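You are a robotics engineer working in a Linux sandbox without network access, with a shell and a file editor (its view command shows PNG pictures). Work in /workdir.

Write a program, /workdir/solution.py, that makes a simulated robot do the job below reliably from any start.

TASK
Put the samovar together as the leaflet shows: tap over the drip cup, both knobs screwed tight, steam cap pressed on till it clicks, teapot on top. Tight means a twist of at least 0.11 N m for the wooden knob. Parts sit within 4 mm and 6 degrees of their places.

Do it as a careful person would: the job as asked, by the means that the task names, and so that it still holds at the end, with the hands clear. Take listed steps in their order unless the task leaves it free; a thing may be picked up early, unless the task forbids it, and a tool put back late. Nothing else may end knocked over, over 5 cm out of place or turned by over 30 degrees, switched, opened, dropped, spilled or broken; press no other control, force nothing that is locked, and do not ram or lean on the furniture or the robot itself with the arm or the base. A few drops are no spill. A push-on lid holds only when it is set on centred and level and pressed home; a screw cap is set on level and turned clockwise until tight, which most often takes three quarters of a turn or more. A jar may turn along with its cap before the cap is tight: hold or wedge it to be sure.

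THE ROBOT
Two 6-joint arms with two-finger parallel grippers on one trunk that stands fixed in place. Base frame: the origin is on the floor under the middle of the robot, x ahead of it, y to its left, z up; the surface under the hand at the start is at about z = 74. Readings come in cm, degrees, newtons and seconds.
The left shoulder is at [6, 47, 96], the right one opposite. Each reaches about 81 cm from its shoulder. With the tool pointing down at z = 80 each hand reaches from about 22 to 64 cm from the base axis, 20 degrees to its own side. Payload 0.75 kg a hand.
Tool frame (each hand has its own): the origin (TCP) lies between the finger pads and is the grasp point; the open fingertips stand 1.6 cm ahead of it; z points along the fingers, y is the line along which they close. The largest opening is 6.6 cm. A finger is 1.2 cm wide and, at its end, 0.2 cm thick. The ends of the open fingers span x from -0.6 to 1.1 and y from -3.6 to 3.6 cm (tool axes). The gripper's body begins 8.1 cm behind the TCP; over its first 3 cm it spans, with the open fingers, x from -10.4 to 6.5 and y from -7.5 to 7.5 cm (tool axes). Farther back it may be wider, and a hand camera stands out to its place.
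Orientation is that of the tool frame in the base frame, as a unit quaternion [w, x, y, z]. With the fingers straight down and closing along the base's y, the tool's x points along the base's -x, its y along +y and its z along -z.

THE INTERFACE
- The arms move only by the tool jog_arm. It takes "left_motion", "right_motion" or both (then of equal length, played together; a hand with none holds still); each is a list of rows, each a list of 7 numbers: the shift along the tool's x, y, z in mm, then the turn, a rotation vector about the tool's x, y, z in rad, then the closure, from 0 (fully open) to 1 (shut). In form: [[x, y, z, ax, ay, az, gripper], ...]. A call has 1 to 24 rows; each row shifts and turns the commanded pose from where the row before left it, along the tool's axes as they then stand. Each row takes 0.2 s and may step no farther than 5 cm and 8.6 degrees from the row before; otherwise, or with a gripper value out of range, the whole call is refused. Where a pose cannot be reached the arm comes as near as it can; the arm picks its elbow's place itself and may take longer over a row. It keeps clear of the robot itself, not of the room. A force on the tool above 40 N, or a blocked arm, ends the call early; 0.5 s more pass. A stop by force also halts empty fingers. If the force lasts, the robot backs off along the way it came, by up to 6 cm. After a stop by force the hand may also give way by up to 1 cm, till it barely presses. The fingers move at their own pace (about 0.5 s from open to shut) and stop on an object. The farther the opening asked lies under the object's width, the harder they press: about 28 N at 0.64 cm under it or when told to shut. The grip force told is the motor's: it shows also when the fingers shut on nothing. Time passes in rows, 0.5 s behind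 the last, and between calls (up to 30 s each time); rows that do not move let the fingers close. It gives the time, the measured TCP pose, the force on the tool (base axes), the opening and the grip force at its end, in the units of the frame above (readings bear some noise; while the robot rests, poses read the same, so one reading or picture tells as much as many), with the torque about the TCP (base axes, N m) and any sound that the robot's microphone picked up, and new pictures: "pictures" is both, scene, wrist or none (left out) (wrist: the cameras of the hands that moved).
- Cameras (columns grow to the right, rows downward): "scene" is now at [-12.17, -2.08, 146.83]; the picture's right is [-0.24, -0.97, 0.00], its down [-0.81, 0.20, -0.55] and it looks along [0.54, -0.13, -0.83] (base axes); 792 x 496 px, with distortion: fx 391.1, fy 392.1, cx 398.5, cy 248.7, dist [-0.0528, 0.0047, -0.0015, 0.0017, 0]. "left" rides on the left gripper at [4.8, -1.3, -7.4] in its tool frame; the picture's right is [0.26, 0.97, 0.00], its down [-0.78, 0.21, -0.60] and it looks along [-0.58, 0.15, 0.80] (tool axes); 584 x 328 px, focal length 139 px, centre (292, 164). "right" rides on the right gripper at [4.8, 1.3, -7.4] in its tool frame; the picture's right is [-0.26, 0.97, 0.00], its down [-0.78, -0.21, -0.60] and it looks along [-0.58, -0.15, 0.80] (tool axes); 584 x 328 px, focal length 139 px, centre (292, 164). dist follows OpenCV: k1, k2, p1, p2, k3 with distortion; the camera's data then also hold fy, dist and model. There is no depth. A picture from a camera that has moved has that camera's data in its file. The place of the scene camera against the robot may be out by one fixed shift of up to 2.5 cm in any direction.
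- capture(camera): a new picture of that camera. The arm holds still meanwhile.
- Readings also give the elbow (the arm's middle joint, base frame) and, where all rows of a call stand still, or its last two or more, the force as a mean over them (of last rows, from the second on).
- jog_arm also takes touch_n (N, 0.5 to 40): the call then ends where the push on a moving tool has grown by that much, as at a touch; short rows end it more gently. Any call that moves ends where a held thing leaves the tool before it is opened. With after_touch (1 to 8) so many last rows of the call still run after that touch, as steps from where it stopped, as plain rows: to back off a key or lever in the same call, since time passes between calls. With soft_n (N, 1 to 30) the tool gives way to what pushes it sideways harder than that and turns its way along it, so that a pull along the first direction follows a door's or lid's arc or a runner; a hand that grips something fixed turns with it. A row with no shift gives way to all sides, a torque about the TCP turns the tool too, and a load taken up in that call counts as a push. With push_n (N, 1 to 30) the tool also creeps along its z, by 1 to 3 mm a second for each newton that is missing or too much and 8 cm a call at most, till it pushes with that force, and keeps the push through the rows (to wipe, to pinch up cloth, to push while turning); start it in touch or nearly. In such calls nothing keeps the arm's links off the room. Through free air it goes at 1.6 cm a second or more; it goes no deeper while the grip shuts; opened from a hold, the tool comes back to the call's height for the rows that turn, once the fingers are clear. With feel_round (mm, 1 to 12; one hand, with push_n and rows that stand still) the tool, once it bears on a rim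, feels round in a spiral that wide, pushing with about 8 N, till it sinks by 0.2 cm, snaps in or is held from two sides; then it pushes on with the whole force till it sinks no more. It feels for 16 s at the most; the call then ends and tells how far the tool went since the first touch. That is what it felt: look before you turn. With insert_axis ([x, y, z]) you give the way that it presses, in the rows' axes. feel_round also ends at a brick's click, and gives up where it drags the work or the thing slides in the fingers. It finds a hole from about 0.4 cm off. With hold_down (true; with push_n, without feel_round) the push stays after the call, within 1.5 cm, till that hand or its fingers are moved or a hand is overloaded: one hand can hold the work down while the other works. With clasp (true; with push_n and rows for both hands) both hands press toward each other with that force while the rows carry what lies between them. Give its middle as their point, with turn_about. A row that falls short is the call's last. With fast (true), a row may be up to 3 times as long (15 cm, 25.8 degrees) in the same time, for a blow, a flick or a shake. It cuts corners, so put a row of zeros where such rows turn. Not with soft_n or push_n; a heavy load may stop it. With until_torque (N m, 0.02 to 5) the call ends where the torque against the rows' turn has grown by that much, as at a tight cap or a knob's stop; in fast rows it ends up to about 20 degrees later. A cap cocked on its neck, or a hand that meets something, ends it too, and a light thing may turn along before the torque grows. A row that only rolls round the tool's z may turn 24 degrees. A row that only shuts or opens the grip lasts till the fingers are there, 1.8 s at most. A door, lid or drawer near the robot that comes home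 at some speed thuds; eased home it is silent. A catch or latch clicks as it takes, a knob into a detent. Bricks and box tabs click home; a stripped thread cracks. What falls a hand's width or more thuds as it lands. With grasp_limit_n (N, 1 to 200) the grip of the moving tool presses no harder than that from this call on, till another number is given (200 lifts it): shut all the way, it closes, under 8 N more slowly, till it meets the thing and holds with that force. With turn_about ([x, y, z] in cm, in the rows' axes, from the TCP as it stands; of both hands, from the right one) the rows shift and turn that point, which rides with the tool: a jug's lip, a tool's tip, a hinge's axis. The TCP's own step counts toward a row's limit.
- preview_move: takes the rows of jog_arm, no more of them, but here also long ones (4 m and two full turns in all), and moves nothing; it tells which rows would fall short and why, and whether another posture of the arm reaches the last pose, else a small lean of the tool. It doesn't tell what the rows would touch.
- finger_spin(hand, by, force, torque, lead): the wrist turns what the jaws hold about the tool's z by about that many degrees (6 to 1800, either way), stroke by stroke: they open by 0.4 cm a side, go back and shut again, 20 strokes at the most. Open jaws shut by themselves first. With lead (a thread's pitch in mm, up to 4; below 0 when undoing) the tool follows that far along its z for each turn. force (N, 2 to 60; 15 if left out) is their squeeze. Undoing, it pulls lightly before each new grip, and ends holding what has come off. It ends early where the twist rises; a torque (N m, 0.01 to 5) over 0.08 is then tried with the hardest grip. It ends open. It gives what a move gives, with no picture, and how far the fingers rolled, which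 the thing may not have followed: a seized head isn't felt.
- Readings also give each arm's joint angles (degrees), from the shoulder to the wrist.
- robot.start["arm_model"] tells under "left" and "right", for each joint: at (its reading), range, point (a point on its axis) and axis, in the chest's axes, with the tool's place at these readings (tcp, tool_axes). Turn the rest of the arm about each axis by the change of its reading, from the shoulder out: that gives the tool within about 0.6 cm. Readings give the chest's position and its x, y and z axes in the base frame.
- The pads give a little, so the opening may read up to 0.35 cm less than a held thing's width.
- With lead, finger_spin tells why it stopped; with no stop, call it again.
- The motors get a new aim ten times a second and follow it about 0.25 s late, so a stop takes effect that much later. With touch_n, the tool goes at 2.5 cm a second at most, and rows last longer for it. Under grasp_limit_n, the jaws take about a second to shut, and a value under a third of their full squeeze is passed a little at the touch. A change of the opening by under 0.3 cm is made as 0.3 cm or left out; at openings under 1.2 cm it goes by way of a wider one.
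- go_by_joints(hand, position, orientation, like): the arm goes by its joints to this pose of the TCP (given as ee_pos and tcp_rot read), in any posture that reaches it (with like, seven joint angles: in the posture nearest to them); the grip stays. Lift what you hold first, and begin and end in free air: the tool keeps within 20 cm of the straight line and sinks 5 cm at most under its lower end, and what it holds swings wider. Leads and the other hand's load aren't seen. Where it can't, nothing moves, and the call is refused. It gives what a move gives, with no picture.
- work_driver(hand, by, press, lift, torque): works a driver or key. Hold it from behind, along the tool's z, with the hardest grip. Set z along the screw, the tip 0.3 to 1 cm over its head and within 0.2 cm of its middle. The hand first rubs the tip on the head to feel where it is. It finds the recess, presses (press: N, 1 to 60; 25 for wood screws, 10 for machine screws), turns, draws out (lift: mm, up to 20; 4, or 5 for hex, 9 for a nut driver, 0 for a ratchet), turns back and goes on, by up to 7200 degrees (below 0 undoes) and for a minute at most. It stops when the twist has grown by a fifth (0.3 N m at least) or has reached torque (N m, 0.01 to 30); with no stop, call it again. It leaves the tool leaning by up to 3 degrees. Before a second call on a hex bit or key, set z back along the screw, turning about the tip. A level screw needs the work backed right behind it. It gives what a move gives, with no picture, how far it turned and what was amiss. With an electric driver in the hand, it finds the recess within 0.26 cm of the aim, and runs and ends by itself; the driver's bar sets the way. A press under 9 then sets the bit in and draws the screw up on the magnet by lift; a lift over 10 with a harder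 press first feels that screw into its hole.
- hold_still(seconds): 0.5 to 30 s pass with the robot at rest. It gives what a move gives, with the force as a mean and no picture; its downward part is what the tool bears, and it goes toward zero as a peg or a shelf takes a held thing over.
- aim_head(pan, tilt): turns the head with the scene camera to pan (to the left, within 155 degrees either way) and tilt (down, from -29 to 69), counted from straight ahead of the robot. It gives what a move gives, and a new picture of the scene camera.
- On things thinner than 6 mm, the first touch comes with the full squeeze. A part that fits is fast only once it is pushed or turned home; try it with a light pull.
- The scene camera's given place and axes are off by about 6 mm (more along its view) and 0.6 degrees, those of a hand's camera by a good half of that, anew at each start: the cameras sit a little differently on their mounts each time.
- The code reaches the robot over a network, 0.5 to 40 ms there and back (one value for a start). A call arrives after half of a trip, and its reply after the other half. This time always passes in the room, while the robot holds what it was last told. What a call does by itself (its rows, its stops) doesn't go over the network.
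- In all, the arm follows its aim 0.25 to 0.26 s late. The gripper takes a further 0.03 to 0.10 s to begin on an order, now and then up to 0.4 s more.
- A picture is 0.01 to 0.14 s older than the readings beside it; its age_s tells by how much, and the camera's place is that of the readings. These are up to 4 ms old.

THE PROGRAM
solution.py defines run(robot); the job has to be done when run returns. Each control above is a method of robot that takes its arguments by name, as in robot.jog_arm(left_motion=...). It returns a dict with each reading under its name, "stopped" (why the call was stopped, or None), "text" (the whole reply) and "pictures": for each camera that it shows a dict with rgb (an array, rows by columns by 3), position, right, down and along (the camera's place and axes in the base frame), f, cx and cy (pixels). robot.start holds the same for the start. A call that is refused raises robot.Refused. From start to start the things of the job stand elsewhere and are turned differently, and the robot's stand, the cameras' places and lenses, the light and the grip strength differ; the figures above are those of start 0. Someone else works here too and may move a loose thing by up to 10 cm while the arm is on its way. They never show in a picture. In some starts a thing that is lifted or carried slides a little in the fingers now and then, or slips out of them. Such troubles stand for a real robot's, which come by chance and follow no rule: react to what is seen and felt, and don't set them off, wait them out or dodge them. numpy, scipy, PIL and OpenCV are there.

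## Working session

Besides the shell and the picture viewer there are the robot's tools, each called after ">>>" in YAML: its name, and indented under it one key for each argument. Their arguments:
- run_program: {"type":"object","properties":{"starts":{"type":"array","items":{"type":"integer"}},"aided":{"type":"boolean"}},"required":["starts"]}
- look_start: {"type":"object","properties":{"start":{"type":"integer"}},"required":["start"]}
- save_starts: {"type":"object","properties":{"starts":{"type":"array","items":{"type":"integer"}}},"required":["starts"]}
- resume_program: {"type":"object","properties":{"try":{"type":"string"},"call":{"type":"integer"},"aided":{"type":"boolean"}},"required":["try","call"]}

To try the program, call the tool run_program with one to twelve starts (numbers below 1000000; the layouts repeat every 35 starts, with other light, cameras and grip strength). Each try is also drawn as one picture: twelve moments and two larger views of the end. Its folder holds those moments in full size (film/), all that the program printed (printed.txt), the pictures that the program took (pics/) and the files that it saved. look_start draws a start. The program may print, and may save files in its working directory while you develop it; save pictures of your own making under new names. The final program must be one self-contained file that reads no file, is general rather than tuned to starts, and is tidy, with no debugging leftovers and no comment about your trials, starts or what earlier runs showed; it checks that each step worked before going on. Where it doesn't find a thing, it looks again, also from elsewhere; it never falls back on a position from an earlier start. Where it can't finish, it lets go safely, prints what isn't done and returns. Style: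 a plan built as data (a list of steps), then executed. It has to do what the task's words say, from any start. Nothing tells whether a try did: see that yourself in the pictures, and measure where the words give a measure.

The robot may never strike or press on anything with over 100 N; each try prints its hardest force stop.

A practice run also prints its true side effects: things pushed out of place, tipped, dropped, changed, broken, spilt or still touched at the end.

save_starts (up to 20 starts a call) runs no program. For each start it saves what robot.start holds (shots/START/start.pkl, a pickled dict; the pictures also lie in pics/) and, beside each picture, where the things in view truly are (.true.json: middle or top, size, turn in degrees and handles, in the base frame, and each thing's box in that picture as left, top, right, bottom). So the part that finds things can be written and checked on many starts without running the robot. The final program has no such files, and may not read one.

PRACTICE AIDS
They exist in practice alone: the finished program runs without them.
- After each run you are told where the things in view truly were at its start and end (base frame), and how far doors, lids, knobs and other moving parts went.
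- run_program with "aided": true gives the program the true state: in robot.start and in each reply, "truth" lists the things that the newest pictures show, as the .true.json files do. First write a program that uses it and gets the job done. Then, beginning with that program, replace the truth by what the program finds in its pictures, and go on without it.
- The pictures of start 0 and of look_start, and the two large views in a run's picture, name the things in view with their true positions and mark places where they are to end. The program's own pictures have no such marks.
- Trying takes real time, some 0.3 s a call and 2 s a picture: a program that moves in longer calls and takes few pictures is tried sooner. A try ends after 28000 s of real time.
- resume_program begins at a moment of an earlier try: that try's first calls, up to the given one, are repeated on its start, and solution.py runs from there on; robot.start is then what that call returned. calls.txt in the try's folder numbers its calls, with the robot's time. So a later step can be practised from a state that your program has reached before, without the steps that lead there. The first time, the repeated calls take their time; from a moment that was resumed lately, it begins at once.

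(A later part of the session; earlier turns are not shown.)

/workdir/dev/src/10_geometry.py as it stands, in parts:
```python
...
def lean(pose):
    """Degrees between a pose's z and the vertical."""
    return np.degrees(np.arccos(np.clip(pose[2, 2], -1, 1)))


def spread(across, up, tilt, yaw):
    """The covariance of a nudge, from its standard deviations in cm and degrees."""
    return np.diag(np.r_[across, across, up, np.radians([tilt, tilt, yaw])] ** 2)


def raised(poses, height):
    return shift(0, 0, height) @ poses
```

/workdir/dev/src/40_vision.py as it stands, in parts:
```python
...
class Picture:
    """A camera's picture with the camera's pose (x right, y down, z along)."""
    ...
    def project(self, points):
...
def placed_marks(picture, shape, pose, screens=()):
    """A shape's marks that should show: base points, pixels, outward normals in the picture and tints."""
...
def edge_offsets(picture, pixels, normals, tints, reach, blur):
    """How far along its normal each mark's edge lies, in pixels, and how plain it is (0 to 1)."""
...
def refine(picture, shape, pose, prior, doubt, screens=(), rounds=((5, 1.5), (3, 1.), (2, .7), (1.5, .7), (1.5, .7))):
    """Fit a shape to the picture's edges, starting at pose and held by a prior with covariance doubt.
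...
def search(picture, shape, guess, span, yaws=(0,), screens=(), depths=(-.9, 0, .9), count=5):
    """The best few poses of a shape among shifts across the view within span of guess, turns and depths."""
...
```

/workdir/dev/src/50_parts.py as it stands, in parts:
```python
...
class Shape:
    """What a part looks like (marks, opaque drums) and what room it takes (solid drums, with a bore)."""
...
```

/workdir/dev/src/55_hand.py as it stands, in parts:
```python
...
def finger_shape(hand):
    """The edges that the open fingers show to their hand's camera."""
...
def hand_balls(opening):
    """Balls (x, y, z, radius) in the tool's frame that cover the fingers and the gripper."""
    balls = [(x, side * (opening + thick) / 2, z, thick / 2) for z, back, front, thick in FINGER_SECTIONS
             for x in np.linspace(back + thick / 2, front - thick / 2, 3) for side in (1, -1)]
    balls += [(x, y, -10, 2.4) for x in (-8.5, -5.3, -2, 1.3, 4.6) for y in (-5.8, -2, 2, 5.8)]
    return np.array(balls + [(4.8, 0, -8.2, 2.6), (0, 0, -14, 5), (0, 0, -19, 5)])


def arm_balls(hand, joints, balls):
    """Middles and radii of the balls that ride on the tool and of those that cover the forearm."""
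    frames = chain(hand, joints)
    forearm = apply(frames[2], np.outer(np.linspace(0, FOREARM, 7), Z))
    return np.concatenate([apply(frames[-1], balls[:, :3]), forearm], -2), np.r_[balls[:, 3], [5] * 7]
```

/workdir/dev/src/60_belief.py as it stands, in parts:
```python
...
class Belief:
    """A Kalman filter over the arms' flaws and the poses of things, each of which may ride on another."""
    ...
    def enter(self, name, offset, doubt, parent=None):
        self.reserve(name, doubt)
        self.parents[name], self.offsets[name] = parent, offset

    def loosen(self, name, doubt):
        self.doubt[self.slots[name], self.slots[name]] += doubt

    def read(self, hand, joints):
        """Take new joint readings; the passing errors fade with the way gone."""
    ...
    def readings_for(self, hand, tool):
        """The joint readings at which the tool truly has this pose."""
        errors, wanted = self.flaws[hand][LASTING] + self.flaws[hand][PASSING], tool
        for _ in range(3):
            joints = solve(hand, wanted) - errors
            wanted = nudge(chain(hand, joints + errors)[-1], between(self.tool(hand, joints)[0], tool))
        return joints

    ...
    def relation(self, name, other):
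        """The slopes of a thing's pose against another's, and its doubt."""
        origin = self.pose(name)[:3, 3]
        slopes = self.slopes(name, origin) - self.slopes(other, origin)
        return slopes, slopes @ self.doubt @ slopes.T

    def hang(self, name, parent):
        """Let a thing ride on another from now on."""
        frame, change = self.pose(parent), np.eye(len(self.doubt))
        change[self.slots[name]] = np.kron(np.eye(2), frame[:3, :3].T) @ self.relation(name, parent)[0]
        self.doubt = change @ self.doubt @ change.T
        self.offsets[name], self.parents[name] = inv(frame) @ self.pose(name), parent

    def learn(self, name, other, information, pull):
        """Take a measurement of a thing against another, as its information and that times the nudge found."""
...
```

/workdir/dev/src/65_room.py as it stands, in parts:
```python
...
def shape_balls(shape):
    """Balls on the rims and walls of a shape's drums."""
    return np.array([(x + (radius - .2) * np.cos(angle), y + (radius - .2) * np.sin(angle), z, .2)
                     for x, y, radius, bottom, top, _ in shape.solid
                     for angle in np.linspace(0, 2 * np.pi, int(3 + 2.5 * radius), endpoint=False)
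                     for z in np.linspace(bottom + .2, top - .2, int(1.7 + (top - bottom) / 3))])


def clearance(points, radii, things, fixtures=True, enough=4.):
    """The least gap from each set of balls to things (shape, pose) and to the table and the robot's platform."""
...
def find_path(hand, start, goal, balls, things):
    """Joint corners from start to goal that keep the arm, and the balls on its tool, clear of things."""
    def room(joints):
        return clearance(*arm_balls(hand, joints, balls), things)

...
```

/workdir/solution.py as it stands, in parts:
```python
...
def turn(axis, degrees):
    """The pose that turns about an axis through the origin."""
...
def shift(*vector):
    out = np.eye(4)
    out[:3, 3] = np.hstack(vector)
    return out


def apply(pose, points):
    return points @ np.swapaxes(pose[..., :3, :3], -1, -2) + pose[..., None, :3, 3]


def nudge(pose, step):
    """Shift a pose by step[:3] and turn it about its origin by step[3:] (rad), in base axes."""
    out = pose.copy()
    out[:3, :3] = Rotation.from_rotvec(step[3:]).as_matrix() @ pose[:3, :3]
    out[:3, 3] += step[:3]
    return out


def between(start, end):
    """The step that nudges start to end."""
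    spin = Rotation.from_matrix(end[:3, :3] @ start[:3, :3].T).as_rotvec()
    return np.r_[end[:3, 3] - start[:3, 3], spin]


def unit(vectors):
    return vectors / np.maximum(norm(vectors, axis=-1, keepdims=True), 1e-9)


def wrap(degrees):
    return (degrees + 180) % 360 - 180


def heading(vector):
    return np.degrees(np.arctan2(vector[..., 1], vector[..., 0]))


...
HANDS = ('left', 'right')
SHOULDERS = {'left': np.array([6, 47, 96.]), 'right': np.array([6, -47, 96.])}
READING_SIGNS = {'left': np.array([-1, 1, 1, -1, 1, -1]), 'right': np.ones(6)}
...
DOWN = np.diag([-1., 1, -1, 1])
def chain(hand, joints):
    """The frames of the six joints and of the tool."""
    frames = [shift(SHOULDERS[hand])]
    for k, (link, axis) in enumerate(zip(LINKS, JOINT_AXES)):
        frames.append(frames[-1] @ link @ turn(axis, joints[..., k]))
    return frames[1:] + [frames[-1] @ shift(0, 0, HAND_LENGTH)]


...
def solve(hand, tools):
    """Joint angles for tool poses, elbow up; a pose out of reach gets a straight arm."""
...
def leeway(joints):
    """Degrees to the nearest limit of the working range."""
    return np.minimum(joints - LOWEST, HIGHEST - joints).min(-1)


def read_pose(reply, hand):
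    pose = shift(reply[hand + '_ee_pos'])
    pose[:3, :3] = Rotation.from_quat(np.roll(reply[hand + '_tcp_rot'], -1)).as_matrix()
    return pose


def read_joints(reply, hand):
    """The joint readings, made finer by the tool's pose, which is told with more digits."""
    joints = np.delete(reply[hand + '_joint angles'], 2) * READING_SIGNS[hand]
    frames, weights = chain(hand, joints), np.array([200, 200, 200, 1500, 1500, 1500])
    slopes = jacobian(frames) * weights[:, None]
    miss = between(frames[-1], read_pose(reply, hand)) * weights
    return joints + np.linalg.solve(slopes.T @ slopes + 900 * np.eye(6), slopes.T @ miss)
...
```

```bash
cd /workdir/dev && cat > src/70_arm.py <<'E'
# ---------------------------------------------------------------- arm

FRICTION = np.array([.1, .7, .5, .2, .22, .15])  # degrees by which each joint trails its aim
SAG = np.array([0, .9, .4, 0, .1, 0])
JUMP = np.array([.07, .1, .12, .16, .14, .12])  # scatter of the place where a joint sticks again


class Trouble(Exception):
    """Something went wrong that a new try may mend."""


class Arm:
    """Moves one arm, making up for the sag and the friction of its joints."""

    def __init__(self, hand, call, belief):
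        self.hand, self.call, self.belief = hand, call, belief
        self.lags = np.array([SAG - FRICTION, SAG + FRICTION])
        self.closure = 0.
        self.lose_aim()

    @property
    def joints(self):
        return self.belief.joints[self.hand]

    @property
    def tool(self):
        return self.belief.pose(self.hand)

    def lose_aim(self):
        """After a stop or a built-in routine the commanded pose is known only roughly."""
        self.aim, self.adrift = self.joints - self.lags.mean(0), True

    def jump(self, joints):
        """Command these joints outright; only for free air."""
        tool = chain(self.hand, joints)[-1]
        self.call('go_by_joints', hand=self.hand, position=tool[:3, 3].tolist(),
                  orientation=np.roll(Rotation.from_matrix(tool[:3, :3]).as_quat(), 1).tolist(),
                  like=np.insert(joints * READING_SIGNS[self.hand], 2, 0).tolist())
        self.aim, self.adrift = joints, False

    def send(self, aims, may_stop=False, **options):
        """Play one row for each set of joint aims."""
        tools = chain(self.hand, np.vstack([self.aim, aims]))[-1]
        steps = inv(tools[:-1]) @ tools[1:]
        rows = np.c_[steps[:, :3, 3] * 10, Rotation.from_matrix(steps[:, :3, :3]).as_rotvec(), [self.closure] * len(steps)]
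        reply = self.call('jog_arm', **{self.hand + '_motion': rows.tolist()}, **options)
        self.aim = aims[-1]
        if reply['stopped']:
            self.lose_aim()
            if not may_stop:
                raise Trouble(f"the {self.hand} arm was stopped: {reply['stopped']}")
        return reply

    def follow(self, wanted, moving=None, free=True):
        """Pass through these joint readings, a row each. In free air the lags are learnt from the outcome."""
        steps = np.diff(np.vstack([self.joints, wanted]), axis=0)
        way = abs(steps).sum(0)
        ways = np.sign(steps) * (way > .1 if moving is None else moving)
        aims = wanted - self.lags.mean(0) + ways * np.diff(self.lags, axis=0) / 2
        self.send(np.vstack([aims, aims[-1]]))
        if free:
            miss = np.clip(self.joints - wanted[-1], -1, 1) * .6
            self.lags += miss * np.array([ways[-1] > 0, ways[-1] < 0]) + miss * (way > 3) * np.array([ways[-1] < 0, ways[-1] > 0])
            band = np.clip(np.diff(self.lags, axis=0)[0] / 2, .5 * FRICTION, 1.5 * FRICTION + .1)
            self.lags = np.where(ways[-1] > 0, self.lags[0] + band, self.lags[1] - band) + np.array([-band, band])

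    def travel(self, corners):
        """Go through joint corners, easing in and out of each stretch."""
        if self.adrift:
            self.jump(self.aim)
        for corner in corners:
            tools = chain(self.hand, np.linspace(self.joints, corner, 9))[-1]
            steps = np.array([between(a, b) for a, b in zip(tools, tools[1:])])
            rows = int(12 * max(norm(steps[:, :3], axis=1).max() / 3.6, norm(steps[:, 3:], axis=1).max() / .12)) + 2
            pieces = rows // 24 + 1
            for end in np.linspace(self.joints, corner, pieces + 1)[1:]:
                self.follow(self.joints + np.outer(eased(min(rows // pieces + 1, 23)), end - self.joints))

    def glide(self, tool, pace=.8, free=True):
        """Go straight to a true pose nearby, by about pace cm a row."""
        start, step = self.tool, between(self.tool, tool)
        rows = min(int(max(norm(step[:3]), 15 * norm(step[3:])) / pace) + 1, 23)
        wanted = np.array([self.belief.readings_for(self.hand, nudge(start, step * share)) for share in eased(rows)])
        if abs(np.diff(np.vstack([self.joints, wanted]), axis=0)).max() > 12:
            raise Trouble('a straight move would swing the arm')
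        self.follow(wanted, free=free)

    def settle(self, tool, point=(0, 0, 0), across=.08, up=.15, tries=12):
        """Inch on till a point of the tool's frame lies where this pose puts it, stirring few joints each time."""
        weights = 1 / np.r_[across, across, up, np.radians([.7] * 3)]
        for _ in range(tries):
            miss = between(self.tool @ shift(point), tool @ shift(point)) * weights
            if max(norm(miss[:2]), abs(miss[2]), norm(miss[3:])) < 1:
                return True
            slopes = self.belief.slopes(self.hand, (self.tool @ shift(point))[:3, 3])
            slopes = slopes[:, self.belief.slots[self.hand]][:, LASTING] * weights[:, None]
            choices = []
            for moving in np.array(list(itertools.product((0, 1), repeat=6))[1:]):
                used = slopes * moving
                change = np.linalg.solve(used.T @ used + .3 * np.eye(6), used.T @ miss)
                choices.append((norm(used @ change - miss) ** 2 + .5 * norm(used * JUMP) ** 2, change, moving))
            _, change, moving = min(choices, key=lambda choice: choice[0])
            self.follow(self.joints[None] + change, moving)
        return False

    def relax(self):
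        """Stop pushing on whatever the hand touches."""
        self.send(np.array([self.joints - self.lags.mean(0)] * 2))

    def set_fingers(self, opening, **options):
        """Open or shut the fingers; returns the opening that they reach."""
        self.closure = float(np.clip(1 - opening / WIDEST, 0, 1))
        return self.send(np.array([self.aim] * 3), **options)[self.hand + '_width']


def eased(count):
    shares = np.arange(1, count + 1) / count
    return shares * shares * (3 - 2 * shares)
E
cat > src/75_grips.py <<'E'
# ---------------------------------------------------------------- grips

Grips = namedtuple('Grips', 'tools costs width opening')
Part = namedtuple('Part', 'shape grips is_round')


def grips(shape, points, width, opening, azimuths=range(0, 360, 15), tilts=(0, 10, 20, 30, 42), beside=()):
    """Tool poses in a part's frame that put the pads level on both sides of a point, and clear the part."""
    tilts = sorted({sign * tilt for tilt in tilts for sign in (1, -1)})
    tools = np.array([turn(Z, azimuth) @ shift(point) @ turn(Y, tilt) @ DOWN @ shift(-PAD)
                      for point in points for azimuth in azimuths for tilt in tilts])
    balls = hand_balls(opening)
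    tools = tools[clearance(apply(tools, balls[:, :3]), balls[:, 3], [(shape, np.eye(4))], False) > .02]
    return Grips(tools, (np.degrees(np.arccos(np.clip(-tools[:, 2, 2], -1, 1))) / 40) ** 2, width, opening)


def across(shape, z, width, opening, **options):
    return grips(shape, [(0, 0, z)], width, opening, **options)


def on_wall(shape, radius, z, width, opening, **options):
    return grips(shape, [(0, radius, z), (0, -radius, z)], width, opening, **options)


KNOB_PART = Part(KNOB, across(KNOB, 2.3, 2.5, 4.4, azimuths=range(0, 360, 30), tilts=(0, 15, 30, 45, 55, 70, 90)), True)
PARTS = {
    'foot': Part(FOOT, on_wall(FOOT, 3.9, 5.1, .7, 2.6), False),
    'ash pan': Part(PAN, across(PAN, 1.4, 1.1, 2.4, tilts=(0, 8, 16, 25)), True),
    'grate': Part(GRATE, across(GRATE, 1.7, 1.2, 3.), True),
    'urn': Part(URN, across(URN, 15.8, 4.8, WIDEST), False),
    'tap key': Part(KEY, across(KEY, 4.6, .54, 2.8, azimuths=(0, 180)), False),
    'ring lid': Part(LID, across(LID, 2.25, 5.9, WIDEST), False),
    'first knob': KNOB_PART,
    'second knob': KNOB_PART,
    'steam cap': Part(CAP, across(CAP, 1.2, 1.9, 3.8), True),
    'crown': Part(CROWN, on_wall(CROWN, 4.15, 4.3, .25, 2.), True),
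    'teapot': Part(TEAPOT, across(TEAPOT, 7.8, 5.3, WIDEST), False),
    'teapot lid': Part(TEAPOT_LID, across(TEAPOT_LID, 2.5, 1.56, 3.4), True),
    'key block': Part(BLOCK, None, False),
}
E
cat > src/80_rig.py <<'E'
# ---------------------------------------------------------------- rig

PARKED = {hand: solve(hand, shift(26, SHOULDERS[hand][1], 109) @ DOWN) for hand in HANDS}
MODEL_ERROR = spread(.035, .05, .3, .3)


class Rig:
    """The robot's arms and cameras, and what they have shown so far."""

    def __init__(self, robot):
        self.robot, self.belief, self.reply = robot, Belief(), robot.start
        self.known = []
        for hand in HANDS:
            self.belief.read(hand, read_joints(robot.start, hand))
            mount = inv(read_pose(robot.start, hand)) @ Picture(robot.start['pictures'][hand]).pose
            self.belief.enter(hand + ' camera', mount, spread(.3, .35, .25, .25), hand)
        self.arms = {hand: Arm(hand, self.call, self.belief) for hand in HANDS}

    def call(self, control, **arguments):
        self.reply = getattr(self.robot, control)(**arguments)
        for hand in HANDS:
            self.belief.read(hand, read_joints(self.reply, hand))
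        record(self, control, arguments)  #dev
        return self.reply

    def things(self, without=()):
        return [(PARTS[name].shape, self.belief.pose(name)) for name in self.known if name not in without]

    def picture(self, hand):
        """A new picture of a hand's camera, with the fingers masked."""
        picture = Picture(self.call('capture', camera=hand)['pictures'][hand], self.belief.pose(hand + ' camera'))
        for hull, side in itertools.product(FINGER_HULLS, (1, -1)):
            corners = apply(self.arms[hand].tool, (np.array(hull) + Y * self.reply[hand + '_width'] / 2) * [1, side, 1])
            cv2.fillConvexPoly(picture.free, cv2.convexHull(np.clip(picture.project(corners), -3e3, 3e3).astype(np.int32)), 0)
        picture.free = cv2.erode(picture.free, np.ones((5, 5)))
        picture.free[285:] = 0
        return picture

    def calibrate(self, hand, data):
        """Learn where a hand's camera sits from a picture of its open fingers."""
        return self.spot(Picture(data), hand + ' camera', hand, finger_shape(hand), [], .6)

    def spot(self, picture, camera, name, shape, screens, needed=.45):
        """Fit a thing near where it is believed and learn from the fit. None: too little of it shows."""
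        picture.pose, prior = self.belief.pose(camera), self.belief.pose(name)
        count = len(placed_marks(picture, shape, prior, screens)[0])
        if count < 18:
            return None
        doubt = self.belief.relation(name, camera)[1]
        loose = 3 * doubt + 4 * MODEL_ERROR
        pixel = norm(prior[:3, 3] + prior[:3, 2] * shape.height - picture.pose[:3, 3]) / picture.focal[0]
        span, swing = 2.8 * np.sqrt(np.linalg.eigvalsh(doubt[:3, :3])[-1]), 2.3 * np.sqrt(doubt[5, 5])
        starts, pitch = [prior], min(5 * pixel / max(shape.radius, 1), .25)
        if span > 3 * pixel or swing > pitch:
            yaws = np.degrees(np.arange(-int(swing / pitch), int(swing / pitch) + 1) * pitch)
            starts += search(picture, shape, prior, span, yaws, screens, (-.9, 0, .9) if span > 1.5 else (0,), 4)
        fits = [refine(picture, shape, start, prior, loose, screens) for start in starts]
        pose, information, share, seen = max(fits, key=lambda fit: fit[2] * min(fit[3], count))
        step = between(prior, pose)
        blur = inv(np.eye(6) + information @ MODEL_ERROR)
        information, pull = blur @ information, blur @ (information + inv(loose)) @ step
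        surprise = step @ inv(loose) @ step
        good = share > needed and seen > .6 * count and surprise < 12
        trace_spot(self, picture, camera, name, shape, screens, pose, step, share, seen, count, surprise, good)  #dev
        if good:
            self.belief.learn(name, camera, information, pull)
        return good

    def look(self, hand):
        """Take a picture and learn from all parts in it; tells for each whether it is where it was believed."""
        picture, camera = self.picture(hand), hand + ' camera'
        eye = picture.pose[:3, 3]
        reach = {name: norm(self.belief.pose(name)[:3, 3] - eye) for name in self.known}
        order = sorted(self.known, key=lambda name: reach[name] / PARTS[name].shape.radius ** .5)
        return {name: self.spot(picture, camera, name, PARTS[name].shape, self.things([name]))
                for name in order if reach[name] < 25 + 5 * PARTS[name].shape.radius}
E
cat > devhooks.py <<'E'
import pickle,sys,traceback
np.set_printoptions(precision=2,suppress=True,linewidth=200)
LOG=[];VIEWS=[];TRUTH={}
TN={'samovar foot':'foot','ash pan':'ash pan','iron grate':'grate','samovar urn':'urn','tap key':'tap key','ring lid':'ring lid','wooden knob':'knob','steam cap':'steam cap','samovar crown':'crown','small teapot':'teapot','small teapot lid':'teapot lid','key block':'key block'}
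TOFF={'foot':[0,5.9,0],'urn':[0,3.5,0],'teapot':[-.5,0,0]}
TH={'foot':6.2,'ash pan':2,'grate':2.8,'urn':17.8,'tap key':6.3,'ring lid':3.4,'knob':3.6,'steam cap':2.1,'crown':4.5,'teapot':7.9,'teapot lid':3.3,'key block':2.2}
def say(*a):
    with open('say.txt','a') as f: print(f'[{len(LOG)}]',*a,file=f)
def tpose(t):
    n=TN[t['name']]
    if t['tilt']>45: return shift(t['centre'])@turn(Z,t['yaw'])@turn(Y,t['tilt'])@shift(0,0,-TH[n]/2)
    return shift(t['centre'])@turn(Z,t['yaw'])@shift(TOFF.get(n,[0,0,0]))@shift(0,0,-TH[n]/2)
def record(rig,control,arguments):
    r=rig.reply;LOG.append((control,arguments if control!='jog_arm' else None,{k:v for k,v in r.items() if k!='arm_model'}))
    if r['stopped']: say('STOPPED',control,r['stopped'])
    for l in r['text'].split('\n'):
        if 'sound' in l or 'hear' in l or 'microphone' in l: say('SOUND',l)
def true_of(rig,name):
    n='knob' if 'knob' in name else name
    c=[t for t in rig.reply.get('truth',[]) if TN.get(t['name'])==n]
    if c: return min(c,key=lambda t:norm(tpose(t)[:3,3]-rig.belief.pose(name)[:3,3]))
def overlay(p,shape,pose,n=300,screens=()):
    half=max(shape.radius,shape.height/2)*1.15+.8
    c=pose[:3,3]+pose[:3,2]*shape.height*.6;o=p.pose[:3,3]
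    z=unit(c-o);d=norm(c-o);x=unit(np.cross(p.pose[:3,1],z));y=np.cross(z,x)
    u=np.linspace(-half,half,n);U,V=np.meshgrid(u,u)
    im=cv2.remap(p.rgb,p.project(c+U[...,None]*x+V[...,None]*y).astype(np.float32),None,cv2.INTER_CUBIC)
    im=np.clip(255*(np.maximum(im,0)/255)**.75,0,255).astype(np.uint8)
    P,px,nr,ti=placed_marks(p,shape,pose,screens)
    if len(P):
        off,pl=edge_offsets(p,px,nr,ti,1.5,.7)
        for Q,a,b in zip(P-o,off,pl):
            uv=(np.array([Q@x,Q@y])/(Q@z)*d/half+1)*(n-1)/2
            cv2.circle(im,tuple(np.rint(np.clip(uv,-999,999)*4).astype(int)),5,(0,0,255) if b>.3 and abs(a)<.7 else (255,0,0),-1,cv2.LINE_AA,2)
    return im
def trace_spot(rig,picture,camera,name,shape,screens,pose,step,share,seen,count,surprise,good):
    t=true_of(rig,name) if name not in HANDS else None
    d=norm(pose[:3,3]-picture.pose[:3,3])
    say('    spot',name.ljust(11),'ok ' if good else 'BAD',f'd{d:.0f} sh{share:.2f} n{seen}/{count} sur{surprise:.1f}',step[:3],np.degrees(step[3:]).round(1),'' if t is None else f"true-fit {tpose(t)[:3,3]-pose[:3,3]} yaw {wrap(t['yaw']-heading(pose[:3,0])):.0f} tilt {t['tilt']}")
    VIEWS.append((len(LOG),name,camera,picture.pose.copy(),pose.copy(),[(n,rig.belief.pose(n)) for n in rig.known if n!=name],good,share))
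def dump():
    pickle.dump((LOG,VIEWS),open('log.pkl','wb'))
E
cat > build.sh <<'E'
#!/bin/bash
# dev build: all modules + hooks + optional experiment file
cd /workdir/dev
{ for f in src/*.py; do cat $f; echo; echo; done; cat devhooks.py; [ -n "$1" ] && cat "$@"; } > /workdir/solution.py
python3 -c "import ast;ast.parse(open('/workdir/solution.py').read())"
E
chmod +x build.sh; ./build.sh && cd .. && time python3 -c "
exec(open('solution.py').read())
for n,p in PARTS.items():
    if p.grips: print(n,len(p.grips.tools),np.unique(np.round(np.sqrt(p.grips.costs)*40)),len(shape_balls(p.shape)))
print(PARKED)"
```

```text
foot 384 [ 0. 10. 20. 30. 42.] 188
ash pan 96 [ 0.  8. 16.] 35
grate 216 [ 0. 10. 20. 30. 42.] 19
urn 216 [ 0. 10. 20. 30. 42.] 397
tap key 18 [ 0. 10. 20. 30. 42.] 49
ring lid 216 [ 0. 10. 20. 30. 42.] 80
first knob 156 [ 0. 15. 30. 45. 55. 70. 90.] 22
second knob 156 [ 0. 15. 30. 45. 55. 70. 90.] 22
steam cap 216 [ 0. 10. 20. 30. 42.] 10
crown 432 [ 0. 10. 20. 30. 42.] 59
teapot 216 [ 0. 10. 20. 30. 42.] 132
teapot lid 216 [ 0. 10. 20. 30. 42.] 33
{'left': array([  0.  , -29.79, 112.17,   0.  ,  97.61,   0.  ]), 'right': array([  0.  , -29.79, 112.17,   0.  ,  97.61,   0.  ])}
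real	0m0.770s
user	0m0.692s
sys	0m0.132s
```

```bash
cd /workdir/dev && python3 - <<'E'
p='src/75_grips.py';s=open(p).read()
s=s.replace("'tools costs width opening'","'tools width opening'").replace(", beside=()","")
s=s.replace("    return Grips(tools, (np.degrees(np.arccos(np.clip(-tools[:, 2, 2], -1, 1))) / 40) ** 2, width, opening)","    return Grips(tools, width, opening)")
open(p,'w').write(s)
E
cat > src/85_planner.py <<'E'
# ---------------------------------------------------------------- planner

Leg = namedtuple('Leg', 'cost hand grip goal final')
RELAY_COST = 4.


def reach_costs(hand, tools, rise):
    """How awkward it is for an arm to come straight down to each tool pose; inf where it can't."""
    joints = solve(hand, np.array([tools, raised(tools, rise)]))
    slack, tilt = leeway(joints).min(0), np.degrees(np.arccos(np.clip(-tools[..., 2, 2], -1, 1)))
    costs = 2.5 * np.exp(-slack / 7) + .5 * (tilt / 40) ** 2 + .2 * (joints[0, ..., 3] / 45) ** 2
    return np.where((slack > 3) & (abs(tools[..., 2, 1]) < .1) & (tilt < 58), costs, np.inf)


def room_costs(hand, tools, rise, opening, things):
    """How tight it is for the open hand to come straight down to each tool pose; inf where it would touch."""
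    joints = solve(hand, np.array([raised(tools, height) for height in np.linspace(0, rise, 3)]))
    points, radii = arm_balls(hand, joints, hand_balls(opening))
    gaps = clearance(points, radii, things, False, 2.5).min(0)
    return np.where((gaps > .1) & (clearance(points[0], radii, []) > .1), 3 * np.exp(-gaps / .6), np.inf)


def holding_costs(hand, grips, poses, rise, things, limit=400):
    """The cost of each grip (column) on a part in each pose (row); only the handiest few are tried for room."""
    tools = poses[:, None] @ grips.tools
    costs = reach_costs(hand, tools, rise)
    ranks = np.argsort(np.argsort(costs, axis=0), axis=0)
    tried = np.isfinite(costs) & (ranks * np.isfinite(costs).any(0).sum() <= limit)
    costs[~tried] = np.inf
    if tried.any():
        costs[tried] += room_costs(hand, tools[tried], rise, grips.opening, things)
    return costs


def pick_rise(name):
    """From how far above its grip a part is approached."""
    return 4.5


def plan_leg(name, pose, goals, rise, grips, things, spots):
    """The first leg of the cheapest way to bring a part to one of goals, at once or by way of one of spots.

    For the last leg only the given grips will do.
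    """
    any_grips, legs = PARTS[name].grips, []
    picks = {hand: holding_costs(hand, any_grips, pose[None], pick_rise(name), things)[0] for hand in HANDS}
    puts = {hand: holding_costs(hand, any_grips, goals, rise, things) + np.where(grips, 0, np.inf) for hand in HANDS}
    for hand in HANDS:
        costs = picks[hand] + puts[hand]
        goal, grip = np.unravel_index(costs.argmin(), costs.shape)
        legs.append(Leg(costs[goal, grip], hand, any_grips.tools[grip], goals[goal], True))
    if min(leg.cost for leg in legs) > RELAY_COST + 2 and len(spots):
        puts = {hand: costs.min(0) for hand, costs in puts.items()}
        there = {hand: reach_costs(hand, spots[:, None] @ any_grips.tools, pick_rise(name)) for hand in HANDS}
        hopes = sum(np.min([(there[hand] + ends[hand]).min(1) for hand in HANDS], 0).clip(0, 30) for ends in (picks, puts))
        for spot in spots[np.argsort(hopes)[:10]]:
            there = {hand: holding_costs(hand, any_grips, spot[None], pick_rise(name), things)[0] for hand in HANDS}
            onward = min(min((there[hand] + puts[hand]).min() for hand in HANDS), 15 + norm(spot[:2, 3] - goals[0, :2, 3]) / 5)
            for hand in HANDS:
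                costs = picks[hand] + there[hand]
                legs.append(Leg(costs.min() + onward + RELAY_COST, hand, any_grips.tools[costs.argmin()], spot, False))
    return min(legs, key=lambda leg: leg.cost)
E
cat > s1.py <<'E'
exec(open('/workdir/solution.py').read())
ST=[('ash pan',shift(0,0,1.7),6.),('grate',shift(0,0,3.8),4.),('urn',shift(0,0,4.7),3.5),('tap key',shift(*SOCKET,4.7+4.1),4.),('ring lid',shift(0,0,17.66),6.3),
 ('first knob',shift(*STUDS[0],18.66),2.5),('second knob',shift(*STUDS[1],18.66),2.5),('steam cap',shift(*NIPPLE,18.66),2.5),('crown',shift(0,0,21.06),3),('teapot',shift(0,0,24.25),3),('teapot lid',shift(0,0,31.5),2.5)]
def site(x,y,yaw):
    S=shift(x,y,74)@turn(Z,yaw);things=[(FOOT,S)];out=[]
    for n,seat,rise in ST:
        p=PARTS[n];goals=S@seat@turn(Z,np.arange(0,30,15) if p.is_round else [0])
        c=[(holding_costs(h,p.grips,goals,rise,things)+(np.where(p.grips.tools[:,2,2]<-.999,0,np.inf) if 'knob' in n else 0)).min() for h in HANDS]
        out.append(c);things.append((p.shape,S@seat))
    print(x,y,yaw,' '.join(f'{a:3.1f}/{b:3.1f}' for a,b in out).replace('inf',' - '))
print('          ',' '.join(n[:7].ljust(7) for n,_,_ in ST))
for a in [(40,0,-90),(38,0,-90),(36,0,-90),(40,0,90),(37,0,90),(40,-3,-90),(40,-5,-90),(38,-5,-90),(38,-8,-90),(38,-8,-130),(38,-5,-130),(38,-5,140),(38,-5,50),(38,-5,90),(38,-5,180),(36,-3,180),(36,-3,150),(40,-10,-130),(40,-10,180),(38,5,-90),(43,-8,-110),(33,0,180)]: site(*a)
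E
./build.sh; time python3 s1.py
```

```text
           ash pan grate   urn     tap key ring li first k second  steam c crown   teapot  teapot 
40 0 -90 2.5/2.5 0.9/0.9 0.2/0.2 1.7/1.7 0.8/0.8  - /0.3 0.3/ -  1.7/1.7 0.3/0.3 0.4/0.4 0.9/0.9
38 0 -90 2.4/2.4 0.9/0.9 0.2/0.2 1.7/1.7 0.8/0.8  - /0.3 0.3/ -  1.6/1.6 0.2/0.2 0.3/0.3 0.9/0.9
36 0 -90 2.3/2.3 0.8/0.8 0.1/0.1 1.7/1.7 0.8/0.8  - /0.3 0.3/ -  1.6/1.6 0.2/0.2 0.3/0.3 0.9/0.9
40 0 90 2.5/2.5 0.9/0.9 0.2/0.2 2.7/2.7 0.8/0.8 0.3/ -   - /0.3 2.3/2.3 0.3/0.3 0.4/0.4 0.9/0.9
37 0 90 2.4/2.4 0.8/0.8 0.1/0.1 2.4/2.4 0.8/0.8 0.3/ -   - /0.3 2.0/2.0 0.2/0.2 0.3/0.3 0.9/0.9
40 -3 -90 3.1/2.3 1.1/0.8 0.2/0.1 1.7/1.7 1.0/0.8  - /0.3 0.9/ -  1.8/1.6 0.4/0.2 0.6/0.3 1.1/0.9
40 -5 -90  - /2.2 1.2/0.8 0.4/0.1 1.8/1.7 1.0/0.7  - /0.3  - / -  2.0/1.6 0.4/0.1 0.6/0.2 1.1/0.8
38 -5 -90 3.5/2.1 1.1/0.7 0.3/0.1 1.8/1.7 1.0/0.7  - /0.3 1.5/ -  1.9/1.6 0.4/0.1 0.6/0.2 1.1/0.7
38 -8 -90  - /2.0 1.4/0.7 0.4/0.1 1.9/1.7 1.0/0.7  - /0.3  - /0.8 2.0/1.6 0.5/0.1 0.7/0.2 1.2/0.7
38 -8 -130  - /2.0 1.5/0.7 0.4/0.1 1.7/1.7 1.0/0.7  - /0.3  - / -  1.9/1.6 0.5/0.1 0.7/0.2 1.2/0.7
38 -5 -130 3.5/2.1 1.1/0.7 0.3/0.1 1.7/1.8 1.0/0.7  - /0.3  - / -  1.8/1.6 0.4/0.1 0.6/0.2 1.1/0.7
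38 -5 140 3.5/2.1 1.1/0.7 0.3/0.1 1.8/ -  1.0/0.7 0.7/0.3  - /0.3 2.0/2.0 0.4/0.1 0.6/0.2 1.1/0.7
38 -5 50 3.5/2.1 1.1/0.7 0.3/0.1  - /1.7 1.0/0.7  - / -   - /0.3 2.8/1.6 0.4/0.1 0.6/0.2 1.1/0.7
38 -5 90 3.5/2.1 1.1/0.7 0.3/0.1 3.1/2.2 1.0/0.7 1.5/ -   - /0.3 3.0/1.8 0.4/0.1 0.6/0.2 1.1/0.7
38 -5 180 3.5/2.1 1.1/0.7 0.3/0.1 1.7/2.8 1.0/0.7  - /0.3  - / -  1.8/1.8 0.4/0.1 0.6/0.2 1.1/0.7
36 -3 180 2.6/2.1 1.0/0.8 0.2/0.1 1.7/3.2 0.8/0.7 0.8/0.3  - / -  1.6/1.9 0.3/0.1 0.4/0.2 0.9/0.7
36 -3 150 2.6/2.1 1.0/0.8 0.2/0.1 1.7/ -  0.8/0.7 0.3/0.3  - /0.4 1.8/2.0 0.3/0.1 0.4/0.2 0.9/0.7
40 -10 -130  - /2.0 2.0/0.7 0.7/0.1 1.8/1.7 1.3/0.7  - /0.3  - / -  2.0/1.6 0.7/0.1 1.6/0.2  - /0.7
40 -10 180  - /2.0 2.0/0.7 0.7/0.1 1.8/2.2 1.3/0.7  - /0.3  - /0.5 2.0/1.7 0.7/0.1 1.5/0.2  - /0.7
38 5 -90 2.1/3.5 0.7/1.1 0.1/0.3 1.7/1.8 0.7/1.0  - /1.5 0.3/ -  1.6/1.9 0.1/0.4 0.2/0.6 0.7/1.1
43 -8 -110  - /2.2 2.0/0.8 0.7/0.1 1.8/1.7 1.3/0.7  - /0.3  - / -  2.1/1.6 0.7/0.1 1.5/0.2  - /0.8
33 0 180 2.2/2.2 0.8/0.8 0.1/0.1 1.6/ -  0.7/0.7 0.3/0.3  - / -  1.6/2.0 0.1/0.1 0.2/0.2 0.8/0.8
real	0m10.788s
user	0m14.190s
sys	0m1.066s
```

```bash
cd /workdir/dev && python3 - <<'E'
p='src/75_grips.py';s=open(p).read()
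s=s.replace("'tools width opening'","'tools width opening rise'").replace("return Grips(tools, width, opening)","return Grips(tools, width, opening, shape.height - points[0][2] + 3.5)")
open(p,'w').write(s)
p='src/85_planner.py';s=open(p).read()
s=s[:s.index("def pick_rise")]+s[s.index("def plan_leg"):]
s=s.replace("pick_rise(name)","any_grips.rise")
open(p,'w').write(s)
E
cat > src/90_hands.py <<'E'
# ---------------------------------------------------------------- handling

ON_TABLE = spread(50, .03, .2, 500)
RESTING_ARM = Shape(50, [], [(0, 0, 17, 0, 50)])


class Worker(Rig):
    """Picks parts up, carries them and sets them down, looking before each touch."""

    def __init__(self, robot):
        super().__init__(robot)
        self.fixtures, self.table, self.held = [], None, None
        self.dice = np.random.default_rng(0)

    def obstacles(self, without=()):
        return self.things(without) + self.fixtures

    def go(self, hand, joints):
        """Bring an arm to these readings on a clear path, with the other arm parked."""
        other = HANDS[hand == 'left']
        if abs(self.arms[other].joints - PARKED[other]).max() > 5:
            self.go_alone(other, PARKED[other])
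        self.go_alone(hand, joints, [(RESTING_ARM, shift(20, SHOULDERS[other][1], 100))])

    def go_alone(self, hand, joints, extra=()):
        arm, balls = self.arms[hand], hand_balls(self.reply[hand + '_width'])
        held = [self.held] if self.held and self.belief.parents[self.held] == hand else []
        for name in held:
            own = shape_balls(PARTS[name].shape)
            balls = np.vstack([balls, np.c_[apply(self.belief.offsets[name], own[:, :3]), own[:, 3]]])
        errors = self.belief.flaws[hand][LASTING]
        path = find_path(hand, arm.joints + errors, joints + errors, balls, self.obstacles(held) + list(extra))
        if path is None:
            raise Trouble(f'no clear path for the {hand} arm')
        arm.travel(np.array(path[1:]) - errors)

    def check(self, hand, name):
        """Look, and insist that a part is where it was believed."""
        seen = self.look(hand)
        if not seen.get(name):
            raise Trouble(f'the {name} is not where it was')

    def pick(self, name, leg):
        arm, grips, belief = self.arms[leg.hand], PARTS[name].grips, self.belief

        def tool(height=0.):
            return raised(belief.pose(name) @ leg.grip, height)

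        arm.set_fingers(grips.opening)
        self.go(leg.hand, belief.readings_for(leg.hand, tool(grips.rise + 1)))
        self.check(leg.hand, name)
        arm.glide(tool(grips.rise - 2))
        self.check(leg.hand, name)
        arm.settle(tool(grips.rise - 2), PAD, across=.13, up=.3)
        arm.glide(tool(.1))
        arm.settle(tool(), PAD, across=.15, tries=6)
        say('  pick', name, leg.hand, 'miss', between(arm.tool, tool()), arm.joints)  #dev
        arm.relax()
        width = arm.set_fingers(0)
        say('  width', width)  #dev
        if not -.6 < width - grips.width < .4:
            raise Trouble(f'the fingers missed the {name}')
        self.held = name
        belief.hang(name, leg.hand)
        belief.loosen(name, spread(.15, .1, 1.5, 1.5))
        arm.glide(raised(arm.tool, 3.5))
        self.check(leg.hand, name)
        say('  in hand', between(inv(leg.grip), belief.offsets[name]), 'lags', arm.lags.ravel())  #dev

    def lower(self, hand, name, goal, depth):
        """Lower the held part into a seat that is depth deep. Tells how high over it the part comes to bear."""
        arm, belief = self.arms[hand], self.belief

        def tool(height=0.):
            return raised(goal() @ inv(belief.offsets[name]), height)

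        arm.glide(tool(depth + .6))
        belief.loosen(name, spread(.03, .03, .3, .3))
        self.check(hand, name)
        good = arm.settle(tool(depth + .4), belief.offsets[name][:3, 3])
        say('  settled', good, between(belief.pose(name), goal()))  #dev
        for height in np.arange(depth - .1, -2.5, -.5):
            arm.glide(tool(height), free=False)
            above = belief.pose(name)[2, 3] - goal()[2, 3]
            say(f'   down {height:.2f}', between(goal(), belief.pose(name)) * [1, 1, 1, 57, 57, 57], self.reply[hand + '_contact_force'])  #dev
            if above - height > .7:
                break
        return above

    def let_go(self, hand, name, onto, goal):
        arm, belief, grips = self.arms[hand], self.belief, PARTS[name].grips
        arm.relax()
        arm.set_fingers(min(grips.width + 1, grips.opening))
        self.held = None
        belief.hang(name, onto)
        belief.loosen(name, spread(.15, .15, 1.5, 1))
        if onto is None:
            belief.pin(name, None, goal, ON_TABLE)
        arm.glide(raised(arm.tool, grips.rise), pace=.5, free=False)

    def carry(self, name, leg, onto, depth):
        belief = self.belief
        place = inv(belief.pose(onto)) @ leg.goal

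        def goal():
            return belief.pose(onto) @ place

        self.pick(name, leg)
        self.go(leg.hand, belief.readings_for(leg.hand, raised(goal() @ inv(belief.offsets[name]), depth + 2.5)))
        belief.loosen(name, spread(.1, .1, 1, 1))
        self.check(leg.hand, name)
        self.lower(leg.hand, name, goal, depth)
        self.let_go(leg.hand, name, onto, goal())
        self.look(leg.hand)
        say('  placed', name, between(goal(), belief.pose(name)) * [1, 1, 1, 57, 57, 57])  #dev

    def on_table(self, shape, pose, margin):
        balls = shape_balls(shape)
        return all(cv2.pointPolygonTest(self.table, tuple(point[:2]), True) > margin for point in apply(pose, balls[:, :3])[::3])

    def spots(self, name, reserved=()):
        """Free places on the table for a part, standing upright or as it rests now."""
        shape, pose = PARTS[name].shape, self.belief.pose(name)
        rests = [shift(0, 0, TABLE)] + [shift(-pose[:2, 3], 0) @ pose] * int(lean(pose) > 30)
        places = self.dice.uniform((23, -58, -180), (62, 58, 180), (700, 3))
        poses = np.array([shift(x, y, 0) @ turn(Z, yaw) @ rests[k % len(rests)] for k, (x, y, yaw) in enumerate(places)])
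        balls = shape_balls(shape)
        poses = poses[clearance(apply(poses, balls[:, :3]), balls[:, 3], self.obstacles([name]) + list(reserved), False) > 2]
        return np.array([pose for pose in poses if self.on_table(shape, pose, 1.5)][:200]).reshape(-1, 4, 4)

    def bring(self, name, goals, onto=None, depth=0., upright=False):
        """Bring a part to one of goals, setting it down on the way as often as needed."""
        usable = PARTS[name].grips.tools[:, 2, 2] < (-.999 if upright else 1)
        for _ in range(4):
            leg = plan_leg(name, self.belief.pose(name), goals, depth + 2.5, usable, self.obstacles([name]), self.spots(name))
            say('LEG', name, leg.hand, f'cost {leg.cost:.1f}', leg.final, self.belief.pose(name)[:3, 3], '->', leg.goal[:3, 3], 'grip z', leg.grip[:3, 2])  #dev
            if not np.isfinite(leg.cost):
                raise Trouble(f'no way to take hold of the {name}')
            if leg.final:
                return self.carry(name, leg, onto, depth)
            self.carry(name, leg, None, 0.)
E
cat > aided.py <<'E'
def aided_survey(w):
    for h in HANDS:
        w.calibrate(h,w.robot.start['pictures'][h]);w.arms[h].jump(PARKED[h])
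    w.call('aim_head',pan=0,tilt=50);k=0
    for t in w.reply['truth']:
        n=TN.get(t['name'])
        if n=='knob': n=('first knob','second knob')[k];k+=1
        if n:
            w.belief.enter(n,tpose(t),spread(.4,.03,.2,.1 if PARTS[n].is_round and t['tilt']<45 else 3));w.known.append(n)
        elif t['name']=='leaflet':
            w.fixtures.append((Shape(27,[],[(x,0,9.6,0,27) for x in np.arange(-14,15,4)]),shift(t['centre'][:2],74)@turn(Z,t['yaw'])))
    x=w.belief.pose('key block')[0,3]-11 if 'key block' in w.known else 25
    w.table=np.array([[x,-62],[90,-62],[90,62],[x,62]],np.float32)
def run(robot):
    w=Worker(robot)
    try: experiment(w)
    except Exception as e:
        say(traceback.format_exc());print('ERR',repr(e))
    dump()
E
cat > e6.py <<'E'
def experiment(w):
    aided_survey(w);B=w.belief
    w.bring('foot',(shift(40.5,0,74)@turn(Z,90))[None] if 0 else (shift(41,1.5,74)@turn(Z,-90))[None])
    rounds=turn(Z,np.arange(0,30,15))
    w.bring('ash pan',B.pose('foot')@shift(0,0,1.7)@rounds,'foot',4.5)
    w.bring('grate',B.pose('foot')@shift(0,0,3.8)@rounds,'foot',2.4)
    w.bring('urn',(B.pose('foot')@shift(0,0,4.7))[None],'foot',1.5)
E
./build.sh aided.py e6.py
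```

```text
(no output)
```

>>> run_program:
  starts: [7]
  aided: true

```text
start 7: the program ran to its end; ended at 14 s after 7 calls; force stops 0; side effects: none; picture: runs/010_start7/film.png
truly, at the start (base frame, cm): samovar foot middle [41.2, 2.4, 77.1], turned -82.0 degrees; ash pan middle [62.0, 2.9, 75.0], turned 79.0 degrees; iron grate middle [36.2, -19.1, 75.4], turned 154.0 degrees; samovar urn middle [50.9, 27.4, 82.9], turned -176.0 degrees; ring lid middle [52.4, -17.2, 75.7], turned -104.0 degrees; samovar crown middle [51.2, -36.5, 76.2], turned -123.0 degrees; small teapot middle [36.3, -41.8, 77.9], turned 112.0 degrees; small teapot lid middle [30.5, -28.4, 75.6], turned 5.0 degrees; tap key middle [42.5, 46.3, 77.1], turned -52.0 degrees; wooden knob middle [28.2, 26.7, 75.2], turned 52.0 degrees; wooden knob middle [33.8, -10.9, 75.2], turned 12.0 degrees; steam cap middle [29.9, 21.0, 75.0], turned 130.0 degrees; key block middle [30.0, 36.0, 75.1], turned -90.0 degrees; leaflet middle [78.1, -29.0, 87.3], turned -99.0 degrees
truly, at the end (base frame, cm): samovar foot middle [41.2, 2.4, 77.1], turned -82.0 degrees; ash pan middle [62.0, 2.9, 75.0], turned 79.0 degrees; iron grate middle [36.2, -19.1, 75.4], turned 154.0 degrees; samovar urn middle [50.9, 27.4, 82.9], turned -176.0 degrees; ring lid middle [52.4, -17.2, 75.7], turned -104.0 degrees; samovar crown middle [51.2, -36.5, 76.2], turned -123.0 degrees; small teapot middle [36.3, -41.8, 77.9], turned 112.0 degrees; small teapot lid middle [30.5, -28.4, 75.6], turned 5.0 degrees; tap key middle [42.5, 46.3, 77.1], turned -52.0 degrees; wooden knob middle [28.2, 26.7, 75.2], turned 52.0 degrees; wooden knob middle [33.8, -10.9, 75.2], turned 12.0 degrees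; steam cap middle [29.9, 21.0, 75.0], turned 130.0 degrees; key block middle [30.0, 36.0, 75.1], turned -90.0 degrees
ERR KeyError('left_joint angles')
```

```bash
cd /workdir/dev && python3 - <<'E'
p='src/80_rig.py';s=open(p).read()
s=s.replace("""        picture = Picture(self.call('capture', camera=hand)['pictures'][hand], self.belief.pose(hand + ' camera'))
""","""        shot = self.robot.capture(camera=hand)
        record_shot(self, shot)  #dev
        picture = Picture(shot['pictures'][hand], self.belief.pose(hand + ' camera'))
""")
open(p,'w').write(s)
p='devhooks.py';s=open(p).read()
s=s.replace("def true_of(","def record_shot(rig,shot):\n    rig.reply={**rig.reply,**shot};record(rig,'capture',None)\ndef true_of(")
open(p,'w').write(s)
E
./build.sh aided.py e6.py; cat ../runs/010_start7/say.txt
```

```text
[0]     spot left        ok  d9 sh0.96 n136/136 sur1.1 [ 0.13  0.36 -0.46] [ 0.1 -0.1 -0.1] 
[1]     spot right       ok  d9 sh0.95 n136/136 sur1.7 [-0.25  0.56  0.26] [ 0.  -0.2 -0.1] 
[3] LEG foot left cost 0.6 True [47.04  3.22 74.  ] -> [41.   1.5 74. ] grip z [ 0.17 -0.04 -0.98]
[6] Traceback (most recent call last):
  File "solution.py", line 1187, in run
    try: experiment(w)
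         ~~~~~~~~~~^^^
  File "solution.py", line 1193, in experiment
    w.bring('foot',(shift(40.5,0,74)@turn(Z,90))[None] if 0 else (shift(41,1.5,74)@turn(Z,-90))[None])
    ~~~~~~~^^^^^^^^^^^^^^^^^^^^^^^^^^^^^^^^^^^^^^^^^^^^^^^^^^^^^^^^^^^^^^^^^^^^^^^^^^^^^^^^^^^^^^^^^^^
  File "solution.py", line 1126, in bring
    return self.carry(name, leg, onto, depth)
           ~~~~~~~~~~^^^^^^^^^^^^^^^^^^^^^^^^
  File "solution.py", line 1094, in carry
    self.pick(name, leg)
    ~~~~~~~~~^^^^^^^^^^^
  File "solution.py", line 1037, in pick
    self.check(leg.hand, name)
    ~~~~~~~~~~^^^^^^^^^^^^^^^^
  File "solution.py", line 1025, in check
    seen = self.look(hand)
  File "solution.py", line 920, in look
    picture, camera = self.picture(hand), hand + ' camera'
                      ~~~~~~~~~~~~^^^^^^
  File "solution.py", line 880, in picture
    picture = Picture(self.call('capture', camera=hand)['pictures'][hand], self.belief.pose(hand + ' camera'))
                      ~~~~~~~~~^^^^^^^^^^^^^^^^^^^^^^^^
  File "solution.py", line 871, in call
    self.belief.read(hand, read_joints(self.reply, hand))
                           ~~~~~~~~~~~^^^^^^^^^^^^^^^^^^
  File "solution.py", line 132, in read_joints
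    joints = np.delete(reply[hand + '_joint angles'], 2) * READING_SIGNS[hand]
                       ~~~~~^^^^^^^^^^^^^^^^^^^^^^^^
KeyError: 'left_joint angles'
```

>>> run_program:
  starts: [7]
  aided: true

```text
start 7: the program ran to its end; ended at 50 s after 41 calls; force stops 0; side effects: none; picture: runs/011_start7/film.png
truly, at the start (base frame, cm): samovar foot middle [41.2, 2.4, 77.1], turned -82.0 degrees; ash pan middle [62.0, 2.9, 75.0], turned 79.0 degrees; iron grate middle [36.2, -19.1, 75.4], turned 154.0 degrees; samovar urn middle [50.9, 27.4, 82.9], turned -176.0 degrees; ring lid middle [52.4, -17.2, 75.7], turned -104.0 degrees; samovar crown middle [51.2, -36.5, 76.2], turned -123.0 degrees; small teapot middle [36.3, -41.8, 77.9], turned 112.0 degrees; small teapot lid middle [30.5, -28.4, 75.6], turned 5.0 degrees; tap key middle [42.5, 46.3, 77.1], turned -52.0 degrees; wooden knob middle [28.2, 26.7, 75.2], turned 52.0 degrees; wooden knob middle [33.8, -10.9, 75.2], turned 12.0 degrees; steam cap middle [29.9, 21.0, 75.0], turned 130.0 degrees; key block middle [30.0, 36.0, 75.1], turned -90.0 degrees; leaflet middle [78.1, -29.0, 87.3], turned -99.0 degrees
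truly, at the end (base frame, cm): samovar foot middle [34.8, 1.1, 77.1], turned -89.0 degrees; ash pan middle [62.0, 2.9, 75.0], turned 79.0 degrees; iron grate middle [36.2, -19.1, 75.4], turned 154.0 degrees; samovar urn middle [50.9, 27.4, 82.9], turned -176.0 degrees; ring lid middle [52.4, -17.2, 75.7], turned -104.0 degrees; samovar crown middle [51.2, -36.5, 76.2], turned -123.0 degrees; small teapot middle [36.3, -41.8, 77.9], turned 112.0 degrees; small teapot lid middle [30.5, -28.4, 75.6], turned 5.0 degrees; tap key middle [42.5, 46.3, 77.1], turned -52.0 degrees; wooden knob middle [28.2, 26.7, 75.2], turned 52.0 degrees; wooden knob middle [33.8, -10.9, 75.2], turned 12.0 degrees; steam cap middle [29.9, 21.0, 75.0], turned 130.0 degrees; key block middle [30.0, 36.0, 75.1], turned -90.0 degrees
ERR Trouble('no way to take hold of the ash pan')
```

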